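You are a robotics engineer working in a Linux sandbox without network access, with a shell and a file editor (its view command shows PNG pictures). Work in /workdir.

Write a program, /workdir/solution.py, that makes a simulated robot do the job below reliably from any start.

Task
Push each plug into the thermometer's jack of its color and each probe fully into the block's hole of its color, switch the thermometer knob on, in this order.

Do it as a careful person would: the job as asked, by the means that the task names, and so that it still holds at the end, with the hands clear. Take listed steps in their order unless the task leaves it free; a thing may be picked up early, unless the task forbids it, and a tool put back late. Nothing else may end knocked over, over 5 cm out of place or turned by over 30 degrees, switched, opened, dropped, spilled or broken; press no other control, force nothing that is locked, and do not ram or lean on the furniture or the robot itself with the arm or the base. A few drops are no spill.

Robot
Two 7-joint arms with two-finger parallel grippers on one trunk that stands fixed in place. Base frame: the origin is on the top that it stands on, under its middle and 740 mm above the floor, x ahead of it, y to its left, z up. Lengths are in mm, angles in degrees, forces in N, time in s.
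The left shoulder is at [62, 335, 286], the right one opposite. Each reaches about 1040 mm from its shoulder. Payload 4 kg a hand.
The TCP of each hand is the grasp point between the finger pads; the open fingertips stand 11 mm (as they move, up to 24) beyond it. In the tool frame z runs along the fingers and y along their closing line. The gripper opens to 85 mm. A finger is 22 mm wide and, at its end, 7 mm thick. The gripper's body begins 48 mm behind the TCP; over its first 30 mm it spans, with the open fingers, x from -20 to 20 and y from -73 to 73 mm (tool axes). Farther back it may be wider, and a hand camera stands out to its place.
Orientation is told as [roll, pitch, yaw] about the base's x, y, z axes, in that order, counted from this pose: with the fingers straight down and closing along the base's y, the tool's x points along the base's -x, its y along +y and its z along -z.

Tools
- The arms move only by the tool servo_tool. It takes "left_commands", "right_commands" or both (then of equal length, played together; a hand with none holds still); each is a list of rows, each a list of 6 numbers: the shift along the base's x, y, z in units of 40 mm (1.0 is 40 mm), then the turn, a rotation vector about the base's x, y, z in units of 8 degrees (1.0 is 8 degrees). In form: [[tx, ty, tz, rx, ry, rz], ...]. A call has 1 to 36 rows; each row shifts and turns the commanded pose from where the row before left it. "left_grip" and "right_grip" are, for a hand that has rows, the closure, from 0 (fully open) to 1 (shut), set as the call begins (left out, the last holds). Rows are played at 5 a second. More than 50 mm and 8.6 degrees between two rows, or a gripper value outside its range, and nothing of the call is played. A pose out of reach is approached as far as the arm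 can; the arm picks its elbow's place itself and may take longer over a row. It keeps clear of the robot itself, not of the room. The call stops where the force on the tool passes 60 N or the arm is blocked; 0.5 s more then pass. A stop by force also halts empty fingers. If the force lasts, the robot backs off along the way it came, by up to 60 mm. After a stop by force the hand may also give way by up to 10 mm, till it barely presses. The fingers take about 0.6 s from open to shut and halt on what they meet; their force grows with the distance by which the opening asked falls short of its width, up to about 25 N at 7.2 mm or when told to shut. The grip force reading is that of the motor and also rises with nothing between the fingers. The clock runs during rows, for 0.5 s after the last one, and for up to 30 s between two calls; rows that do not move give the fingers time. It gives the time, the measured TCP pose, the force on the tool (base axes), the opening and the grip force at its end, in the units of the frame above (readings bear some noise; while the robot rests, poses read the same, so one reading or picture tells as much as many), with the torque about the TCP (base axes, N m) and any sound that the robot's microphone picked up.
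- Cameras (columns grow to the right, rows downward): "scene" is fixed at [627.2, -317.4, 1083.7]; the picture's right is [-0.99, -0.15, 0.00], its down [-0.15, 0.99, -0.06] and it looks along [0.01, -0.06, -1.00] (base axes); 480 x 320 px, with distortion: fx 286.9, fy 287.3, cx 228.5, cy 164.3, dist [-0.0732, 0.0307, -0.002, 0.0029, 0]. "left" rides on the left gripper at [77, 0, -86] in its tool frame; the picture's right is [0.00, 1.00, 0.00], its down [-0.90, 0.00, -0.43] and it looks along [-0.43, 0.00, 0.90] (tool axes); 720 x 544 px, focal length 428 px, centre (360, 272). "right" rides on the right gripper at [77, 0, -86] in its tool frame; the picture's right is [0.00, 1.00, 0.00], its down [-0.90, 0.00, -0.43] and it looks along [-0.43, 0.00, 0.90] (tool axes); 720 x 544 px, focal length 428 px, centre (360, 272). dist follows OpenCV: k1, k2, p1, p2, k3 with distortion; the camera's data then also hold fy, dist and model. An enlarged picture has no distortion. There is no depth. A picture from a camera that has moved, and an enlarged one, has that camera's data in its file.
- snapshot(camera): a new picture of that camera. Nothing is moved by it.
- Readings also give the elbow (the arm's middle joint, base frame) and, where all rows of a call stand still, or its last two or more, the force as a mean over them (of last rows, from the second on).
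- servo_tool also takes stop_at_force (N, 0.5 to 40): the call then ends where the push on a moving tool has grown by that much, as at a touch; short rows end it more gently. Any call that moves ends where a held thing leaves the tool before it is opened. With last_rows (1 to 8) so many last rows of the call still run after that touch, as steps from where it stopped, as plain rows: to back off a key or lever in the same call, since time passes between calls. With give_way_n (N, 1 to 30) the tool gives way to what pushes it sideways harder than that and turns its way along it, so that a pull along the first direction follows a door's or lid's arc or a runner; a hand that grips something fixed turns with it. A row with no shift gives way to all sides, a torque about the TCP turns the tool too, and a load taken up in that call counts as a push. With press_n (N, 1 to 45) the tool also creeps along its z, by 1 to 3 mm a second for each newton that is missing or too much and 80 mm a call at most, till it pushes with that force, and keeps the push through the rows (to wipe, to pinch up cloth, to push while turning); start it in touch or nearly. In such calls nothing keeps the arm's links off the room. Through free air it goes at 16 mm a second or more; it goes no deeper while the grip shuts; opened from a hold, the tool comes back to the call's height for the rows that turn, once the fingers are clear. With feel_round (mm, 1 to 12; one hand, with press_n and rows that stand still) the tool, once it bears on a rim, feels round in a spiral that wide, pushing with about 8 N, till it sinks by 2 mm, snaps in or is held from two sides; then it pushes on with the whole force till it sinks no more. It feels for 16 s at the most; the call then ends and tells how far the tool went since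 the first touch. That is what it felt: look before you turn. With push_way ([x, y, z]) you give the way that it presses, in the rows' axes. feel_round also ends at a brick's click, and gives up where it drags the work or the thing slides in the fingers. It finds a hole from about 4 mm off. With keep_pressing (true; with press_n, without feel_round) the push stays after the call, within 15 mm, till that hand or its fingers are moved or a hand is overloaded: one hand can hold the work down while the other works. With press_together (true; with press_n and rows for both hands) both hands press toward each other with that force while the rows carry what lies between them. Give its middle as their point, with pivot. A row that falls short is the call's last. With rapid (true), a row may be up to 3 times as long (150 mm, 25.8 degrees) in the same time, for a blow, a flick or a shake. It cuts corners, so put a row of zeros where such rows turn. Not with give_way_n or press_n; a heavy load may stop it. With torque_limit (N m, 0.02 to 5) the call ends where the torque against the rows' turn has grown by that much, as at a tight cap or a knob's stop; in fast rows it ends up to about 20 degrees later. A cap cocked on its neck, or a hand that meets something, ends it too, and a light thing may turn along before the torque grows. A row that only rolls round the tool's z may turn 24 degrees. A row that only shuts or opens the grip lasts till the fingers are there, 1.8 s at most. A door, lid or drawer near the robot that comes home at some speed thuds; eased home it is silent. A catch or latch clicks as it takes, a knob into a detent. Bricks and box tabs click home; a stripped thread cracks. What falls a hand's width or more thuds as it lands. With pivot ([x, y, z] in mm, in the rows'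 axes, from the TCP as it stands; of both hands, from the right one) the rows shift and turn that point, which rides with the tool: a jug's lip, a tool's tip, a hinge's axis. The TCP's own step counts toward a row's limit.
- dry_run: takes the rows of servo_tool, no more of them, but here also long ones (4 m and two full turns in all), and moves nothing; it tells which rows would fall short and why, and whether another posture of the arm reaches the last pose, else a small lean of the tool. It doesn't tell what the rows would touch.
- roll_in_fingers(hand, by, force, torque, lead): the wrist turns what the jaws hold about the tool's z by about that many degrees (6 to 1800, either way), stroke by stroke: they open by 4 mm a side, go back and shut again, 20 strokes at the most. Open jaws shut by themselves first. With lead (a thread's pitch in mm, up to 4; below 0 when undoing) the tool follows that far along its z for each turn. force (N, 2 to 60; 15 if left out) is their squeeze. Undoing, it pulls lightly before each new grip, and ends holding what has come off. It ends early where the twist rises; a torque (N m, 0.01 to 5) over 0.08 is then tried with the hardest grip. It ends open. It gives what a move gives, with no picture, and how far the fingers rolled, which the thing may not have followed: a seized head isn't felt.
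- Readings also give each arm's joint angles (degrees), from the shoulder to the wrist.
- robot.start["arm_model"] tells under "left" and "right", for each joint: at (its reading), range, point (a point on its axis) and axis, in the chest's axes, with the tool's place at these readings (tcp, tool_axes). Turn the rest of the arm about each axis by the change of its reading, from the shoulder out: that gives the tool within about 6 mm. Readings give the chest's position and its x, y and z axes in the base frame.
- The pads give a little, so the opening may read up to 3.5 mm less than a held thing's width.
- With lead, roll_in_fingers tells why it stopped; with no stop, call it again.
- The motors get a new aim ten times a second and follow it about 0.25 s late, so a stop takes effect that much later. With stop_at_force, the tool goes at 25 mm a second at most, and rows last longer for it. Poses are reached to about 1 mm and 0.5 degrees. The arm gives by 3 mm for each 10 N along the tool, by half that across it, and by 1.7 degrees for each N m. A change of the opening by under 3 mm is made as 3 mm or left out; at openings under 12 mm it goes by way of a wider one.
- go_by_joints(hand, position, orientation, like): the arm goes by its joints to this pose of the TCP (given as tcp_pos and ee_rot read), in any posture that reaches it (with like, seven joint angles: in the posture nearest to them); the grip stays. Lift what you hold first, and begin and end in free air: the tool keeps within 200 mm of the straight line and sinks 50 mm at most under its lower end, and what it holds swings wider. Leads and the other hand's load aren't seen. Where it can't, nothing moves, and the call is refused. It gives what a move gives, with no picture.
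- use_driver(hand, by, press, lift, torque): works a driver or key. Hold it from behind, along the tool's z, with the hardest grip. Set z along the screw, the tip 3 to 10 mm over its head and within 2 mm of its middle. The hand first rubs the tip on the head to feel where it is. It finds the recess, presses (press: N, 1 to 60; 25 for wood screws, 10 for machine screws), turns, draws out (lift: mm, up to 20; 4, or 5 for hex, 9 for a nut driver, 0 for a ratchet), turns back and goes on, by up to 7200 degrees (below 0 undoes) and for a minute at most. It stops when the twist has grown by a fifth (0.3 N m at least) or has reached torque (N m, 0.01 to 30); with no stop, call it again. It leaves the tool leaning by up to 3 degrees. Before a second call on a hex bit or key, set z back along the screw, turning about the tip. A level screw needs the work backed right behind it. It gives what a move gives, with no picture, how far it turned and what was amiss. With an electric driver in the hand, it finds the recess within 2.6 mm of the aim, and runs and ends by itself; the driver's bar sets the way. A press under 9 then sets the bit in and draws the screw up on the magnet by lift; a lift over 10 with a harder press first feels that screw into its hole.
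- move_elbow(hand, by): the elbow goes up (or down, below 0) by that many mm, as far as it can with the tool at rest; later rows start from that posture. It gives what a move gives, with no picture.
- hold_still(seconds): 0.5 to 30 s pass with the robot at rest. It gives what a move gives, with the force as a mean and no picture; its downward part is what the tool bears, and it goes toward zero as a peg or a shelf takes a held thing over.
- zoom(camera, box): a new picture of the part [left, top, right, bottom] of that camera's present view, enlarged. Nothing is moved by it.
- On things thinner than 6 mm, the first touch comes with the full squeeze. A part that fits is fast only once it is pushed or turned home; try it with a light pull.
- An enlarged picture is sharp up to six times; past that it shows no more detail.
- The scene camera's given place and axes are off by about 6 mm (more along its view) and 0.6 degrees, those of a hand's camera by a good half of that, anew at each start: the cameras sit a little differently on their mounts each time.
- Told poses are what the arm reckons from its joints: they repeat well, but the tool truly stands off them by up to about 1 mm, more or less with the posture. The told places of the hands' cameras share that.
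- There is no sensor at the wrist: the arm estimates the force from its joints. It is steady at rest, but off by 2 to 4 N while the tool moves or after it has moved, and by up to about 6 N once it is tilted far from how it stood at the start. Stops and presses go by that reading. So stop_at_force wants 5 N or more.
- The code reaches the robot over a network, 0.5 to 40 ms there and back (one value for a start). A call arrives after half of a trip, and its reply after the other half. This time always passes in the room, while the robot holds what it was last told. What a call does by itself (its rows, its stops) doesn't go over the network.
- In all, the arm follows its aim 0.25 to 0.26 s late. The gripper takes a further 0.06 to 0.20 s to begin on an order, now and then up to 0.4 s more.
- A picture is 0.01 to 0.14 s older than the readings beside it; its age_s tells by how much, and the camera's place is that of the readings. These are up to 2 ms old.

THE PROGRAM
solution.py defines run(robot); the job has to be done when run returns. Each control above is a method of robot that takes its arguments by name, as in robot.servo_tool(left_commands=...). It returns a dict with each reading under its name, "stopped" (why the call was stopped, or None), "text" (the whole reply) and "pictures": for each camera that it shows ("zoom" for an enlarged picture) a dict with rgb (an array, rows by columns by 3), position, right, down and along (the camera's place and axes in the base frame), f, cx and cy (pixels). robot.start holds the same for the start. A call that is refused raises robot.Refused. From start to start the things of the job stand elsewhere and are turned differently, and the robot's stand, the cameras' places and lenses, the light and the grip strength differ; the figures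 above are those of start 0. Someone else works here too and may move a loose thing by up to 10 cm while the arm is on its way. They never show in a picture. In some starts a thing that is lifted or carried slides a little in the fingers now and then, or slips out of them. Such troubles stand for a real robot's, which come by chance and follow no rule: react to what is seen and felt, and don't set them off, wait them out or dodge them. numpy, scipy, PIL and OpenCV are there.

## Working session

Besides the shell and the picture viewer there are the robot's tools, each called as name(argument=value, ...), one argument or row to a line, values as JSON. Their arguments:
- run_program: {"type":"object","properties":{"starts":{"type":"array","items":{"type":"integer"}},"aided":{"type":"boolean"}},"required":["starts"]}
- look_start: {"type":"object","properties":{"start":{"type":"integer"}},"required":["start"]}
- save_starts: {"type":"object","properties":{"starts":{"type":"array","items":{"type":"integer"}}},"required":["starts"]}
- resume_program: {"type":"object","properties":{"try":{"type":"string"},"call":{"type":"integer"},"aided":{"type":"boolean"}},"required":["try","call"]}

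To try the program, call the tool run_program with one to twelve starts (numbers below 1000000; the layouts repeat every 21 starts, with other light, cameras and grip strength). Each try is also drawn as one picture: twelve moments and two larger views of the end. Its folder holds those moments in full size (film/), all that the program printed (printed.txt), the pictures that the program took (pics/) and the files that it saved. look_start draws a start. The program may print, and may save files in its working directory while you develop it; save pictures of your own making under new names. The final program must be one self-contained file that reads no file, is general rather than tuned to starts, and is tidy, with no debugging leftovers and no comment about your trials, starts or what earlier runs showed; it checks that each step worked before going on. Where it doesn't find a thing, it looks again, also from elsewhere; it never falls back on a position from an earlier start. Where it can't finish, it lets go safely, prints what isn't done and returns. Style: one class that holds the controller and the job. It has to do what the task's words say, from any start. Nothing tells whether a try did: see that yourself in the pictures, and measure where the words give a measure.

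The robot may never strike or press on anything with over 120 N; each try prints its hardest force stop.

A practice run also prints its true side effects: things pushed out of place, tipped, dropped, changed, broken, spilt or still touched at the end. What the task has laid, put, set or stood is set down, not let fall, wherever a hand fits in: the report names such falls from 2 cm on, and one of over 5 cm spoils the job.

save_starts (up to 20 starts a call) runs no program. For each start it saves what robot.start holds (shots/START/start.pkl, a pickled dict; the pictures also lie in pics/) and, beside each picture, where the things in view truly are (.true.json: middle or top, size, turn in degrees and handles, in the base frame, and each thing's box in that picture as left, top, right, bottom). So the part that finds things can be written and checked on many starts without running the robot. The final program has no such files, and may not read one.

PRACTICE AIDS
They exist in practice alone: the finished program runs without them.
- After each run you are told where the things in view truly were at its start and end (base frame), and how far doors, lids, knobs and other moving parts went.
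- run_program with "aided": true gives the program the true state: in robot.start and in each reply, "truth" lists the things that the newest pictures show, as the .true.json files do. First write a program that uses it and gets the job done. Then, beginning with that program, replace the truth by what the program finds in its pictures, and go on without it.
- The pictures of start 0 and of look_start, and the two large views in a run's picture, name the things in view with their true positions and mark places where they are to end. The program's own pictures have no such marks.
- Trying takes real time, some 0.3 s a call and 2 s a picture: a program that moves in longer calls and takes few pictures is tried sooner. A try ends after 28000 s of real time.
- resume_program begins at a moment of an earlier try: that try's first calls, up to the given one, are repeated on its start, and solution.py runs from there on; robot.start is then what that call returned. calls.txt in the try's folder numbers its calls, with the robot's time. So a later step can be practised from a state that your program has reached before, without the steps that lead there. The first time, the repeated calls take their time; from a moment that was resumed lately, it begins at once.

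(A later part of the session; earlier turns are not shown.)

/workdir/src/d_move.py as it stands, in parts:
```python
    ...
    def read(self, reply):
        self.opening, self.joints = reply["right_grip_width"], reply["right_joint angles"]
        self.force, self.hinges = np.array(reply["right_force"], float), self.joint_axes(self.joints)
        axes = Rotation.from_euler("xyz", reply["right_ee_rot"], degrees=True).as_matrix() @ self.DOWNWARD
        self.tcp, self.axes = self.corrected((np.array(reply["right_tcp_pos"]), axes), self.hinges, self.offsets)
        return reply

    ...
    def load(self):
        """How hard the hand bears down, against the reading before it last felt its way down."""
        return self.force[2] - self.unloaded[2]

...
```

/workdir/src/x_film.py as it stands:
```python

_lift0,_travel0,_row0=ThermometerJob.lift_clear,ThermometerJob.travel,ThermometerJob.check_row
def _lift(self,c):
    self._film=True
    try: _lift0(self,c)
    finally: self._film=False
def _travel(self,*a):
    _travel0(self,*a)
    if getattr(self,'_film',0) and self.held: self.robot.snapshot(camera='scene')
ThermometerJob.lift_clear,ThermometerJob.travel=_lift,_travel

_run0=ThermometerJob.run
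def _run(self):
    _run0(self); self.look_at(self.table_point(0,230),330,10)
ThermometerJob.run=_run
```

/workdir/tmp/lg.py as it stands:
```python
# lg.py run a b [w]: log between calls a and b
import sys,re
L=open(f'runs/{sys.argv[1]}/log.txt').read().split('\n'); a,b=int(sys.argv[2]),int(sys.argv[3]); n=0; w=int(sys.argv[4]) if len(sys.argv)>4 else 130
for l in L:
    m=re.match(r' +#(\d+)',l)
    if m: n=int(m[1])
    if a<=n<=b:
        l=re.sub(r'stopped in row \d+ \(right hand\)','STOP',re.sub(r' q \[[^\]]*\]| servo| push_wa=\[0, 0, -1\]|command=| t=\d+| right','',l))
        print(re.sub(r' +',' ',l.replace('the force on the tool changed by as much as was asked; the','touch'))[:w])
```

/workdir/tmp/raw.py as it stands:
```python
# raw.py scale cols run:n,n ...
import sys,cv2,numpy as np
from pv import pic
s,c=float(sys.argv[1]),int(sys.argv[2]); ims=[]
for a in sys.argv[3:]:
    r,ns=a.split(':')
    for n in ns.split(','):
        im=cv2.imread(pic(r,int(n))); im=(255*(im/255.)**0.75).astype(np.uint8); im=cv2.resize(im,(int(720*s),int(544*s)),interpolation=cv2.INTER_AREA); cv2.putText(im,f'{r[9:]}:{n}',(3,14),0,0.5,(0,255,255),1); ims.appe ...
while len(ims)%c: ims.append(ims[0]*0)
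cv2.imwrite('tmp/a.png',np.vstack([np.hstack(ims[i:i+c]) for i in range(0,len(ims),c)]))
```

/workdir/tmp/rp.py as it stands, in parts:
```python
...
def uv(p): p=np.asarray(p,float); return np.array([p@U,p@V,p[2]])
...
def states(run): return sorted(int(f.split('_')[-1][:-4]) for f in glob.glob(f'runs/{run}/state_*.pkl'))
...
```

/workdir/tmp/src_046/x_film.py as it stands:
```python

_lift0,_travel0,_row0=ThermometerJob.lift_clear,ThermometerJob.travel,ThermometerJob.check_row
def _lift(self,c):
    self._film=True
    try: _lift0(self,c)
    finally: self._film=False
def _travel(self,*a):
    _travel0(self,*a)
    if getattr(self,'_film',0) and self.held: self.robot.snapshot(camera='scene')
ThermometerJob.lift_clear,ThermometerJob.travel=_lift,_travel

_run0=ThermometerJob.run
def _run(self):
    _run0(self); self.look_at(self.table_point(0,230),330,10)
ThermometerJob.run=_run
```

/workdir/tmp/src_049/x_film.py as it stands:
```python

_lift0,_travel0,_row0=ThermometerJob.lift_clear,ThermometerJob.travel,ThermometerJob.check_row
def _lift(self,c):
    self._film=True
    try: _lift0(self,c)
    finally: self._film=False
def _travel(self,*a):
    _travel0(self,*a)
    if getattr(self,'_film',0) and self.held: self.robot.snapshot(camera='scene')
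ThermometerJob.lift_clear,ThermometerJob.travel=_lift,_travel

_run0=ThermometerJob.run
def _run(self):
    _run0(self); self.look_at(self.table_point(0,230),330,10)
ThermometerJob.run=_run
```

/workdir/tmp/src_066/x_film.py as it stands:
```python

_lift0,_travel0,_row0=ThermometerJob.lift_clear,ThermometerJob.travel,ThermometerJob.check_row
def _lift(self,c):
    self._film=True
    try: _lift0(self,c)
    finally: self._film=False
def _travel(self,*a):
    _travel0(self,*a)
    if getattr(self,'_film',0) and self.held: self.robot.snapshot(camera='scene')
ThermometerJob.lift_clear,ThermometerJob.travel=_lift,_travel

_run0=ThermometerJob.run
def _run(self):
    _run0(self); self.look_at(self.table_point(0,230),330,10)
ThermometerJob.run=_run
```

View /workdir/tmp/a.png

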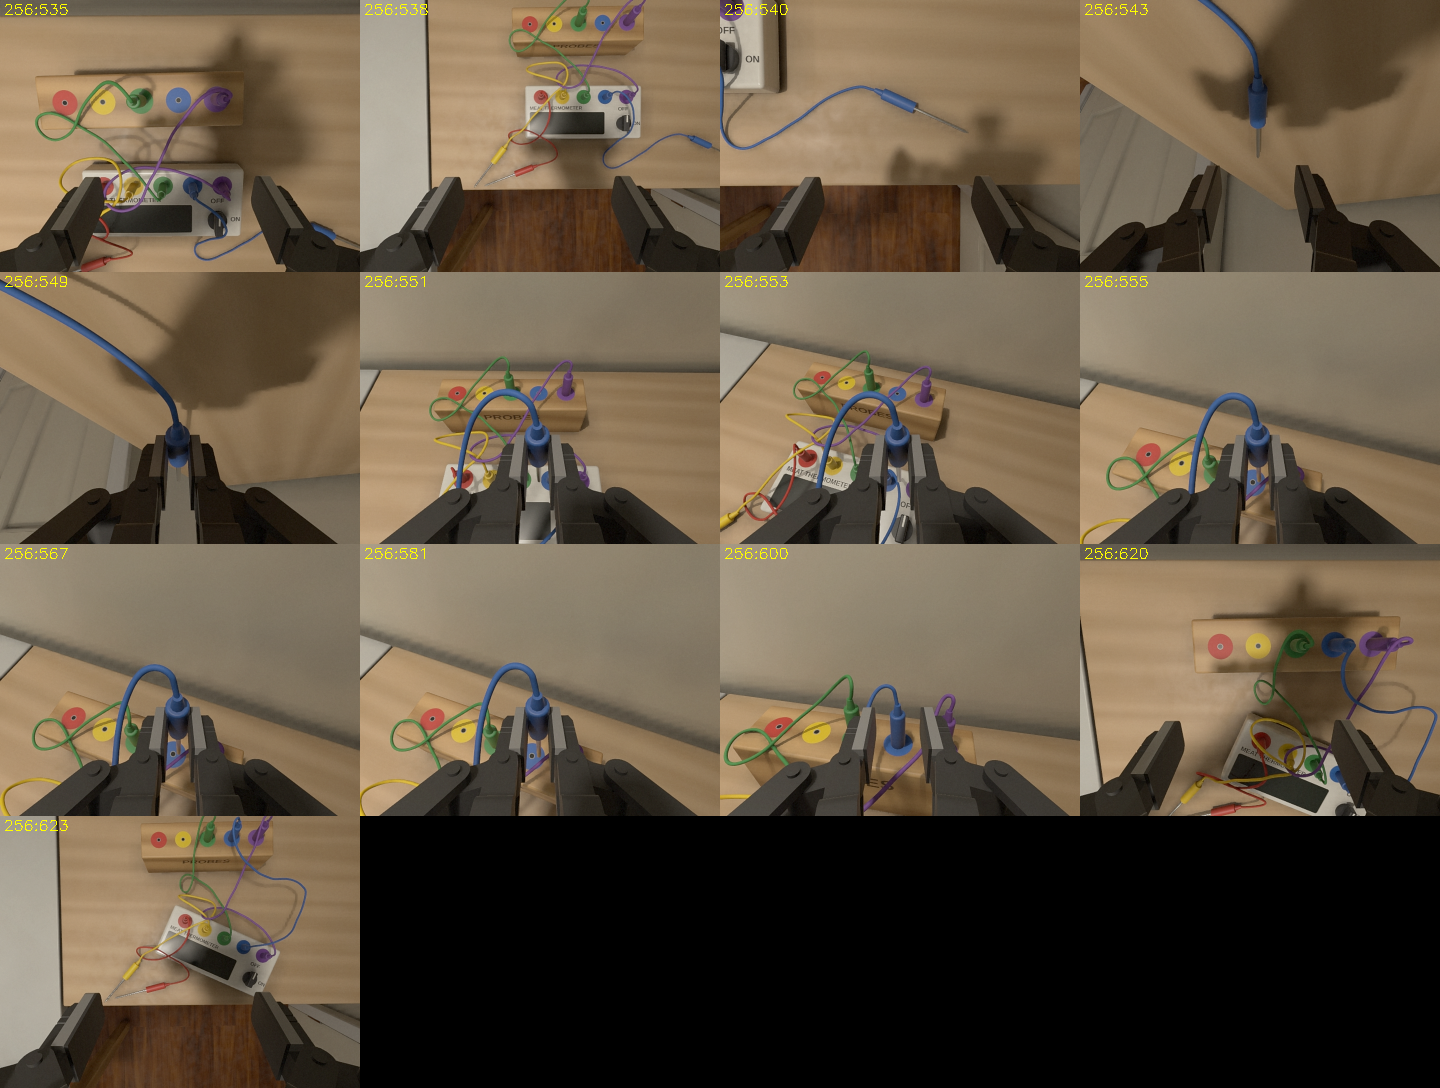

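```bash
cd /workdir; export PYTHONPATH=$PYTHONPATH:tmp; python tmp/lg.py 058_start256 594 620 | cut -c1-110; cat > tmp/t144.py <<'E'
import glob,re,numpy as np
# withdrawals after push_on_end: forces per chunk
for f in sorted(glob.glob('runs/058_start*/log.txt')):
    L=open(f).read().split('\n'); r=f.split('/')[1]
    for i,l in enumerate(L):
        if l.startswith('< push_on_end'):
            seg=[]
            for k in L[i+1:i+30]:
                if 'grip=' in k or 'snap' in k: break
                if 'F [' in k: seg.append(k)
            F=[float(re.search(r'F \[([^]]*)\]',k)[1].split()[2]) for k in seg]
            if F and (min(F)<-3.5 or len(F)>5): print(r,re.search(r'#\d+',seg[0])[0],F)
E
python tmp/t144.py; python - <<'E'
from rp import *
run='058_start256'
for n in states(run):
    if 530<n<625:
        s=pickle.load(open(f'runs/{run}/state_{n:03d}.pkl','rb')); T=s['truth']; print(n,*[uv(T[k]['centre']) for k in ('thermometer knob','blue plug','red plug')])
E
```

```text
 #594 6 press_n=2.5 [734.2 294.8 111.3] F [-0.4 2.5 4.4] w 13.1 
 #595 3 grip=0.68 [733.6 292.2 108.1] F [-0.8 0.7 0.8] w 27.2 
 #596 1 [733.5 292.1 117.4] F [-1.8 -0.1 -1.6] w 27.2 
 #597 3 [747.3 256.5 141.9] F [-2.3 1.2 -1. ] w 27.2 
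> push_on_end ((blue,probe),9)
 #598 3 grip=0.68 [747.5 256. 141.1] F [-2.1 1.3 -1. ] w 27.2 
 #599 7 [738.9 253. 156.5] F [-0.1 0.9 -0.4] w 27.2 
 #600 snapshot
< standing_out -0.50
 #601 1 grip=0.88 [737.2 263.6 142.6] F [ 0.3 -0.6 0.8] w 10.4 
 #602 3 [730.7 297.3 141.3] F [ 0. -0.8 -0.1] w 10.4 
 #603 6 stop_at=6 [730.2 298.4 134.6] F [-0.8 -0.7 1.9] w 10.4 STOP: touch 
 #604 12 press_n=8.9 [730.4 298.4 134.1] F [-1.8 -1.6 8. ] w 10.9 
 #605 6 press_n=2.9 [730.4 298.2 134.5] F [-1.5 -1. 4.3] w 10.4 
 #606 3 grip=0.68 [731.3 297.4 133.8] F [ 0.2 -1. 0.9] w 27.2 
 #607 1 [730.4 297.8 143.8] F [ 0.4 -2. -1.6] w 27.5 
 #608 3 [738.8 254.3 151.7] F [-1.1 0.8 0. ] w 27.5 
< push_on_end 0.01
> install ((yellow,probe))
> clear_socket ((yellow,probe))
 #609 4 [739.4 253.4 163.3] F [-1.3 1.1 -0.6] w 27.5 
 #610 4 [740. 245. 181.7] F [-0.4 1.2 -5.9] w 27.5 
 #611 8 [739.5 254.1 154.1] F [-1.3 -0.2 -1.2] w 27.5 
 #612 4 [777.2 261.1 152. ] F [-2.1 0.1 -0.8] w 27.5 
 #613 4 [799.4 264.4 158. ] F [-0.9 -0.2 -0.7] w 27.5 
 #614 4 [798.5 264.7 168.9] F [-0.4 -0.5 -1. ] w 27.5 
 #615 4 [800.9 245.3 198.6] F [-0.9 1.2 -1.2] w 27.5 
 #616 4 [804.3 225.1 226.3] F [-0.9 0.2 -1.6] w 27.5 
 #617 1 [806.6 220.1 234.3] F [-1.6 0.1 -1.4] w 27.5 
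 #618 3 grip=0.0 [806.7 220.5 234.7] F [-1.4 -0.3 -1.1] w 85.1 
 #619 8 [643.3 262.5 216.6] F [-1.5 -0.6 -1.2] w 85.1 
 #620 snapshot
< cords_near set()
< cords_near set()
058_start252 #399 [-2.2, -1.1, -0.8, -4.9]
058_start256 #609 [-0.6, -5.9, -1.2, -0.8, -0.7, -1.0, -1.2, -1.6, -1.4]
058_start261 #189 [-0.8, -3.6, -1.6, -1.2]
058_start261 #406 [-2.9, -5.0, -3.0, -3.8]
058_start261 #493 [-3.6, -4.9, -4.2, -2.3]
058_start261 #548 [-3.5, -3.9, -4.2, -4.1]
058_start261 #618 [-2.7, -3.9, -2.8, -4.1]
058_start261 #700 [-4.2, -4.2, -3.2, -4.5]
058_start261 #819 [-5.6, -2.9, -3.4, -3.5]
535 [782.8 140.7  43. ] [746.7 192.3  46. ] [620.1 193.   46. ]
538 [782.8 140.7  43. ] [746.7 192.3  46. ] [620.1 193.   46. ]
540 [782.8 140.7  43. ] [746.7 192.3  46. ] [620.1 193.   46. ]
543 [782.8 140.7  43. ] [746.7 192.3  46. ] [620.1 193.   46. ]
549 [782.8 140.7  43. ] [746.7 192.3  46. ] [620.1 193.   46. ]
551 [782.8 140.7  43. ] [746.7 192.3  46. ] [620.1 193.   46. ]
553 [782.8 140.7  43. ] [746.7 192.3  46. ] [620.1 193.   46. ]
555 [782.8 140.7  43. ] [746.7 192.3  46. ] [620.1 193.   46. ]
567 [782.8 140.7  43. ] [746.7 192.3  46. ] [620.1 193.   46. ]
581 [782.8 140.7  43. ] [746.7 192.3  46. ] [620.1 193.   46. ]
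586 [782.8 140.7  43. ] [746.7 192.3  46. ] [620.1 193.   46. ]
600 [782.8 140.7  43. ] [746.7 192.3  46. ] [620.1 193.   46. ]
620 [773.6  62.2  43. ] [761.6 125.2  46. ] [647.7 176.8  46. ]
623 [773.6  62.2  43. ] [761.6 125.2  46. ] [647.7 176.8  46. ]
```

```bash
cd /workdir; export PYTHONPATH=$PYTHONPATH:tmp; sed -i 's/    try: _lift0(self,c)/    try: return _lift0(self,c)/' src/x_film.py; python tmp/lg.py 058_start260 338 530 | grep -v "^ #\|^> sweep\|^< snagged\|^> hover\|^< entangled\|^> inspect\|^> clear_so\|cords_near" | cut -c1-150 | head -90; python tmp/raw.py 0.5 4 058_start260:344,356,385,408,456,497,500,518
```

```text
loose (<red probe c=[660.7 48.4 7. ] hd=156 sl=-0 m=0.06>,<yellow probe c=[533.6 82.3 7. ] hd=-10 sl=-0 m=0.09>,<green probe c=[42
< inspect (<blue plug c=[1070.3 259.3 6. ] hd=119 sl=0 m=0.06>,<view 344>)
 truth [1071.3 258.1 6. ] hd 119.0 tilt 90 err [ 0. -0.6 -0. ]
< choose_grip None
< choose_grip None
> examine ((blue,plug),<blue plug c=[1070.3 259.3 6. ] hd=119 sl=0 m=0.06>,<view 344>)
< examine <blue plug c=[1070.1 258.9 6. ] hd=119 sl=0 m=0.07>
 truth [1071.3 258.1 6. ] hd 119.0 tilt 90 err [-0.2 -0.9 -0. ]
< choose_grip None
< choose_grip None
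> make_room (<blue plug c=[1070.1 258.9 6. ] hd=119 sl=0 m=0.07>,<view 344>)
< make_room False
> tow ((blue,plug))
> lift_clear (blue)
loose (<red probe c=[661. 48.1 7. ] hd=156 sl=-0 m=0.07>,<yellow probe c=[533.6 82.3 7. ] hd=-10 sl=-0 m=0.09>,<green probe c=[426
< inspect (<blue probe c=[1035.6 232.7 7. ] hd=118 sl=-0 m=0.05>,<view 354>)
 truth [1050.1 207.2 7. ] hd 119.0 tilt 90 err [-0.2 -0.8 0. ]
< choose_grip <grip -45 -50 0 r0 cost 37>
< hover <blue probe c=[1035.7 232.5 7. ] hd=118 sl=0 m=0.05>
 truth [1050.1 207.2 7. ] hd 119.0 tilt 90 err [-0.1 -1.1 -0. ]
> pick (<blue probe c=[1035.7 232.5 7. ] hd=118 sl=0 m=0.05>,<grip -45 -50 0 r0 cost -1>)
> lay_down (<generator object ThermometerJob.spots_beside at 0x7f5bfba83de0>)
!! lay_down there is no free spot to lay it down
> lay_down ()
> let_go (<blue probe c=[785.3 51.7 7. ] hd=-15 sl=0>)
> install ((blue,plug))
> go_home ()
loose (<red probe c=[660.6 48.1 7. ] hd=156 sl=-0 m=0.07>,<yellow probe c=[533.6 82.1 7. ] hd=-10 sl=-0 m=0.08>,<green probe c=[42
< inspect (<blue plug c=[1085.5 244.9 6. ] hd=-150 sl=-0 m=0.05>,<view 389>)
 truth [1086.8 246.8 6. ] hd 210.0 tilt 90 err [ 0.4 -0.9 0. ]
< choose_grip None
< choose_grip <grip -45 180 0 r0 cost 16>
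< hover <blue plug c=[1085.4 244.9 6. ] hd=-150 sl=0 m=0.08>
 truth [1086.8 246.8 6. ] hd 210.0 tilt 90 err [ 0.3 -0.9 0. ]
> pick (<blue plug c=[1085.4 244.9 6. ] hd=-150 sl=0 m=0.08>,<grip -45 180 0 r0 cost -1>)
> lay_down ()
> let_go (<blue plug c=[865.6 71.4 6. ] hd=165 sl=0>)
< inspect (<blue plug c=[863.4 64.5 6. ] hd=150 sl=-0 m=0.15>,<view 404>)
 truth [864.8 64.3 6. ] hd 150.0 tilt 89 err [ 0.4 -0.8 0. ]
< inspect (<blue probe c=[788.8 47.9 7. ] hd=10 sl=-0 m=0.05>,<view 406>)
 truth [758.7 43.1 7. ] hd 10.0 tilt 90 err [ 0.5 -0.5 0. ]
< choose_grip <grip 0 0 0 r0 cost 0>
< hover <blue probe c=[789. 47.9 7. ] hd=10 sl=0 m=0.08>
 truth [758.7 43.1 7. ] hd 10.0 tilt 90 err [ 0.8 -0.6 -0. ]
> pick (<blue probe c=[789. 47.9 7. ] hd=10 sl=0 m=0.08>,<grip 0 0 0 r0 cost -1>)
> lay_down (<generator object ThermometerJob.spots_beside at 0x7f5bfba83de0>)
> let_go (<blue probe c=[759.1 47.6 7. ] hd=10 sl=0>)
loose (<green probe c=[426.5 142.2 7. ] hd=28 sl=0 m=0.05>,<blue probe c=[759.8 49.8 7. ] hd=9 sl=0 m=0.05>,<purple probe c=[514.9
> go_home ()
loose (<green probe c=[426.5 142.1 7. ] hd=28 sl=0 m=0.05>,<blue probe c=[759.9 49.9 7. ] hd=9 sl=-0 m=0.05>,<purple probe c=[514.
> examine ((blue,plug),<blue probe c=[760. 50.1 7. ] hd=11 sl=-0 m=0.04>,<view 436>)
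> go_home ()
< examine None
> examine ((blue,plug),<blue probe c=[759.9 49.9 7. ] hd=9 sl=-0 m=0.05>,<view 447>)
< examine None
< inspect (None,None)
> tow ((blue,plug))
> lift_clear (blue)
> go_home ()
loose (<green probe c=[426.2 142.4 7. ] hd=28 sl=0 m=0.05>,<blue probe c=[760. 49.8 7. ] hd=11 sl=-0 m=0.04>,<purple probe c=[514.
< inspect (<blue probe c=[759.3 49.5 7. ] hd=10 sl=-0 m=0.05>,<view 463>)
 truth [729. 44.5 9. ] hd 10.0 tilt 92 err [ 0.7 -0. -2. ]
< choose_grip <grip 0 0 0 r0 cost 0>
< hover <blue probe c=[759.1 49.4 7. ] hd=10 sl=-0 m=0.07>
 truth [729. 44.5 9. ] hd 10.0 tilt 92 err [ 0.5 -0.3 -2. ]
> pick (<blue probe c=[759.1 49.4 7. ] hd=10 sl=-0 m=0.07>,<grip 0 0 0 r0 cost -1>)
> lay_down (<generator object ThermometerJob.spots_beside at 0x7f5bfba83de0>)
> let_go (<blue probe c=[759.1 49.4 7. ] hd=10 sl=-0>)
!! tow there is no way to grip it
> install ((blue,plug))
loose (<red probe c=[660.4 51.7 7. ] hd=152 sl=0 m=0.04>,<yellow probe c=[533.6 82.5 7. ] hd=-9 sl=-0 m=0.09>,<green probe c=[426.
> go_home ()
< inspect (<blue plug c=[765.7 44.3 6. ] hd=10 sl=-0 m=0.13>,<view 494>)
 truth [837.9 128. 6. ] hd 226.0 tilt 90 err [-74.2 -84. 0. ]
< choose_grip <grip 28 0 6 r0 cost 4>
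< choose_grip None
< hover <blue plug c=[767.9 45.2 14. ] hd=8 sl=-27 m=0.15>
 truth [837.9 128. 6. ] hd 226.0 tilt 90 err [-71.8 -83.1 8.9]
< choose_grip None
< choose_grip <grip 0 0 0 r0 cost 0>
< hover <blue plug c=[767.9 45. 14. ] hd=9 sl=-27 m=0.18>
 truth [837.9 128. 6. ] hd 226.0 tilt 90 err [-71.8 -83.3 8.9]
> pick (<blue plug c=[767.9 45. 14. ] hd=9 sl=-27 m=0.18>,<grip 0 0 0 r0 cost -1>)
!! pick the fingers did not close on it alone
> install ((blue,plug))
loose (<red probe c=[660.7 51.4 7. ] hd=152 sl=0 m=0.05>,<yellow probe c=[533.5 82.4 7. ] hd=-10 sl=-0 m=0.09>,<green probe c=[426
> go_home ()
< inspect (<blue plug c=[764.9 45.6 6. ] hd=10 sl=-0 m=0.14>,<view 515>)
 truth [837.9 128. 6. ] hd 226.0 tilt 90 err [-75. -82.7 0. ]
< choose_grip <grip 28 0 6 r0 cost 35>
```

View /workdir/tmp/a.png

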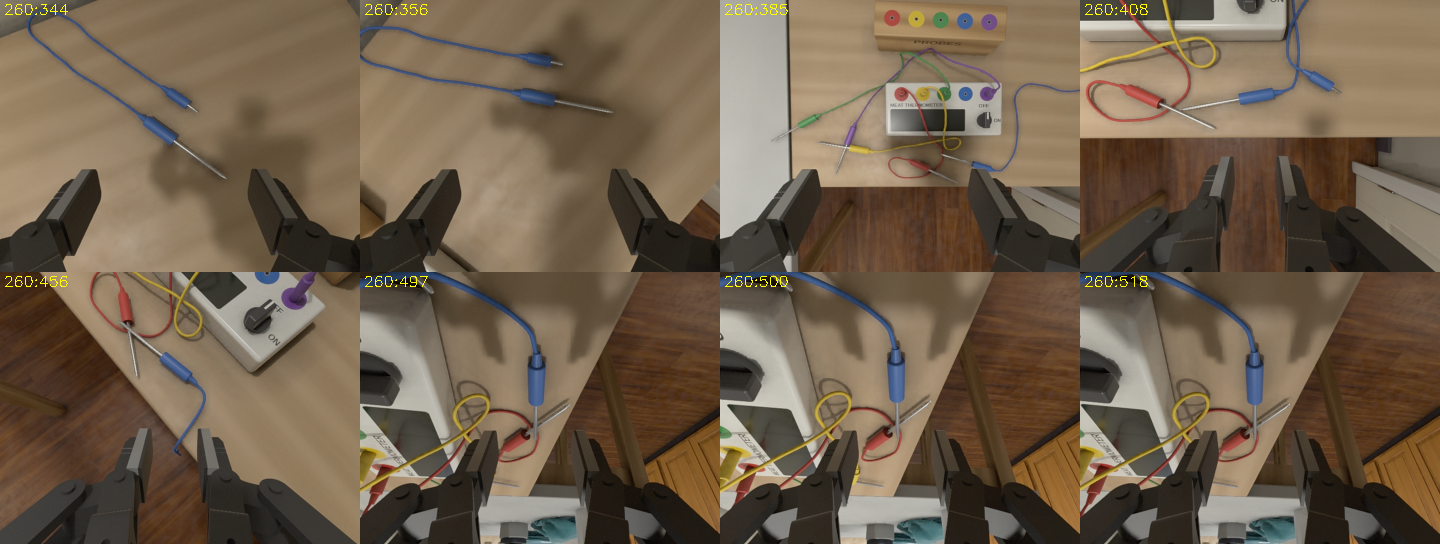

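```bash
cd /workdir && ls && cat build.sh && wc -l src/*.py && diff -r src tmp/src_066 | head -30
```

```text
__pycache__
build.sh
log.txt
pics
runs
shots
solution.py
src
start0
tmp
#!/bin/bash
cd /workdir/src
cat a_head.py a2_init.py b_geom.py c_see.py d_move.py e_job.py > ../tmp/job.py
if [ "$1" = final ]; then cp ../tmp/job.py ../solution.py; else cat ../tmp/job.py z_dev.py $1 > ../solution.py; fi
python3 -m py_compile ../solution.py && wc -l ../solution.py
    22 src/a2_init.py
    58 src/a_head.py
    58 src/b_geom.py
   468 src/c_see.py
   387 src/d_move.py
  1017 src/e_job.py
    21 src/x_drop.py
    15 src/x_film.py
     4 src/x_knob.py
    19 src/x_lift.py
     9 src/x_one.py
     5 src/x_order.py
    12 src/x_plugs.py
    69 src/z_dev.py
  2164 total
diff -r src/x_film.py tmp/src_066/x_film.py
5c5
<     try: return _lift0(self,c)
---
>     try: _lift0(self,c)
```

```bash
cd /workdir && ./build.sh final && cat src/a_head.py src/a2_init.py src/b_geom.py
```

```text
2010 ../solution.py
"""Plugs five leads into a thermometer, stands their probes in a block and switches it on.

The right arm does the work and finds everything with its hand camera. A plug or probe (a
"part") is gripped from above with the hand leaning toward its cord, so that it can be stood
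upright with the hand clear of the work. A part that lies out of reach for that grip is first
fetched and laid down in front of the thermometer. Lengths are in mm and angles in degrees.
"""
from collections import Counter, defaultdict
from contextlib import suppress
from itertools import product
from types import SimpleNamespace as Record

import cv2
import numpy as np
from scipy.optimize import least_squares
from scipy.spatial.transform import Rotation

UP = np.array([0.0, 0.0, 1.0])


class ThermometerJob:
    # Each colour's hue, its tolerance and its vividness, in log-chroma.
    COLOURS = {"red": (8, 26, 0.62), "yellow": (265, 32, 0.42), "green": (200, 36, 0.50),
               "blue": (132, 28, 0.40), "purple": (70, 32, 0.50)}
    # Blurred against wood, these colours pass through grey and lose so many pixels at an edge.
    THINNING = {"blue": 0.7}
    # The parts: radius and half length of the body, length of the pin or needle, the depth down to
    # which that is loose in its socket, and the height of the rear end over the rack when the
    # part is home, as seen and as felt.
    PARTS = {"plug": Record(radius=6.0, half=14.0, pin=14.0, loose=3.0, height=28.5, felt=27.3),
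             "probe": Record(radius=7.0, half=20.0, pin=70.0, loose=22.0, height=39.2, felt=39.2)}
    # Length of the cone in which a needle ends.
    POINT = 5.0
    # Thermometer and block: height, and reach in front of and behind the row of sockets.
    RACKS = {"plug": Record(top=34.0, front=84.0, back=20.0),
             "probe": Record(top=80.0, front=30.0, back=30.0)}
    RACK_HALF, SOCKET_STEP, DISC_RADIUS = 115.0, 42.0, 14.0
    KNOB_PLACE, KNOB_TOP = (78.0, -52.0), 53.0
    TABLE_DEPTH = 425.0
    # How far a rack is slid aside to make room for the fingers.
    NUDGE = 16.0
    # How far apart a lead's ends may be with its cord slack, and how high the parts are carried.
    SLACK_REACH, CARRY_HEIGHT = 255.0, {"plug": 110.0, "probe": 190.0}
    # How far a lead hangs down from its held probe, and its length from plug to needle point.
    HANGING, LEAD = 415.0, 475.0
    # The downward force that tells of a cord that hangs on the empty hand.
    TUG = 4.5
    # How far a row lowers a tip that feels its way; a probe tilts in the pads if it lands hard.
    FEELING_STEP = {"plug": 3.0, "probe": 1.2}
    # The hand camera, the middle of the pads and the fingertips' lower corner, in the tool frame.
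    CAMERA, PADS, CORNER = np.array([[77.0, 0.0, -86.0], [0.0, 0.0, 14.0], [-11.0, 0.0, 24.0]])
    # The point of the pads that is set on the top of the knob's bar.
    NIP = np.array([-4.0, 0.0, 18.0])
    # The tool's axes where its orientation reads zero.
    DOWNWARD = np.diag([-1.0, 1.0, -1.0])
    # A part that sticks in its socket is rocked through these tilts: away from the hand, and sideways.
    ROCKING = ((1.5, 0), (4, 0), (7, 0), (2, 2.5), (2, -2.5), (-2, 0), (-5, 0), (1.5, 0))

    class Setback(Exception):
        """A step did not work out and has to be tried afresh."""

    def __init__(self, robot):
        self.robot = robot
        model = robot.start["arm_model"]["right"]
        joints = np.array(model["point"] + [model["tcp"]]) + robot.start["chest position"]
        self.shoulder = np.array([*joints[0, :2], joints[1, 2]])
        self.upper, self.fore, self.hand = np.linalg.norm(np.diff(joints[1::2], axis=0), axis=1)
        self.links = list(zip(joints, np.array(model["axis"]), model["at"]))
        self.mount, self.offsets = np.zeros(6), np.zeros(7)
        self.table, self.span, self.overview, self.side_views = None, None, [], []
        self.held, self.held_width, self.upward = None, 0.0, None
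        self.unloaded, self.snapped = np.zeros(3), False
        self.racks, self.loose, self.sources, self.missed = {}, {}, {}, defaultdict(list)
        # A part counts as seated once it stands in its socket, and as home once felt to be fully in.
        self.seated, self.home, self.from_right = set(), set(), set()
        self.slants, self.felt, self.switched_on = {}, [0.0], False
        self.pulls, self.regrips, self.nudges = Counter(), Counter(), Counter()
        self.troubles = self.Setback, robot.Refused, ValueError
        self.read(robot.start)

    # ------------------------------------------------------------------ geometry

    @staticmethod
    def unit(vector):
        return vector / np.linalg.norm(vector, axis=-1, keepdims=True)

    @staticmethod
    def heading(angle):
        angle = np.radians(angle)
        return np.stack([np.cos(angle), np.sin(angle), np.zeros_like(angle)], -1)

    @staticmethod
    def bearing(vector):
        return float(np.degrees(np.arctan2(vector[1], vector[0])))

    @staticmethod
    def wrap(angle):
        return (angle + 180) % 360 - 180

    @staticmethod
    def turn(axis, angle):
        return Rotation.from_rotvec(np.radians(angle) * np.asarray(axis, float)).as_matrix()

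    @staticmethod
    def angle_between(a, b):
        return float(np.degrees(np.arctan2(np.linalg.norm(np.cross(a, b)), a @ b)))

    @staticmethod
    def leaning(axis, side, lean):
        """Tool axes for a hand on `side` of a rod, leaning toward `axis`, its camera's side."""
        cos, sin = np.cos(np.radians(lean)), np.sin(np.radians(lean))
        x, z = axis * cos - side * sin, -side * cos - axis * sin
        return np.stack([x, np.cross(z, x), z], 1)

    def joint_axes(self, angles):
        """A point on each of the arm's joint axes, and their directions, at these joint angles."""
        turned, shift, points, ways = np.eye(3), np.zeros(3), [], []
        for (point, axis, zero), angle in zip(self.links, angles):
            points.append(turned @ point + shift)
            ways.append(turned @ axis)
            step = self.turn(ways[-1], angle - zero)
            turned, shift = step @ turned, step @ (shift - points[-1]) + points[-1]
        return np.array(points), np.array(ways)

    @staticmethod
    def corrected(pose, hinges, offsets):
        """Where a told pose on the hand truly is, if the joints read off by small angles."""
        spins = np.radians(offsets)[:, None] * hinges[1]
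        return (pose[0] + np.cross(spins, pose[0] - hinges[0]).sum(0),
                Rotation.from_rotvec(spins.sum(0)).as_matrix() @ pose[1])

    def on_rack(self, rack, along, behind=0.0):
        """A point of a rack's top, measured from the middle of its row of sockets."""
        return rack.centre + along * self.heading(rack.yaw) + behind * self.heading(rack.yaw + 90)

    def socket(self, rack, colour):
        return self.on_rack(rack, (rack.order.index(colour) - 2) * self.SOCKET_STEP)
```

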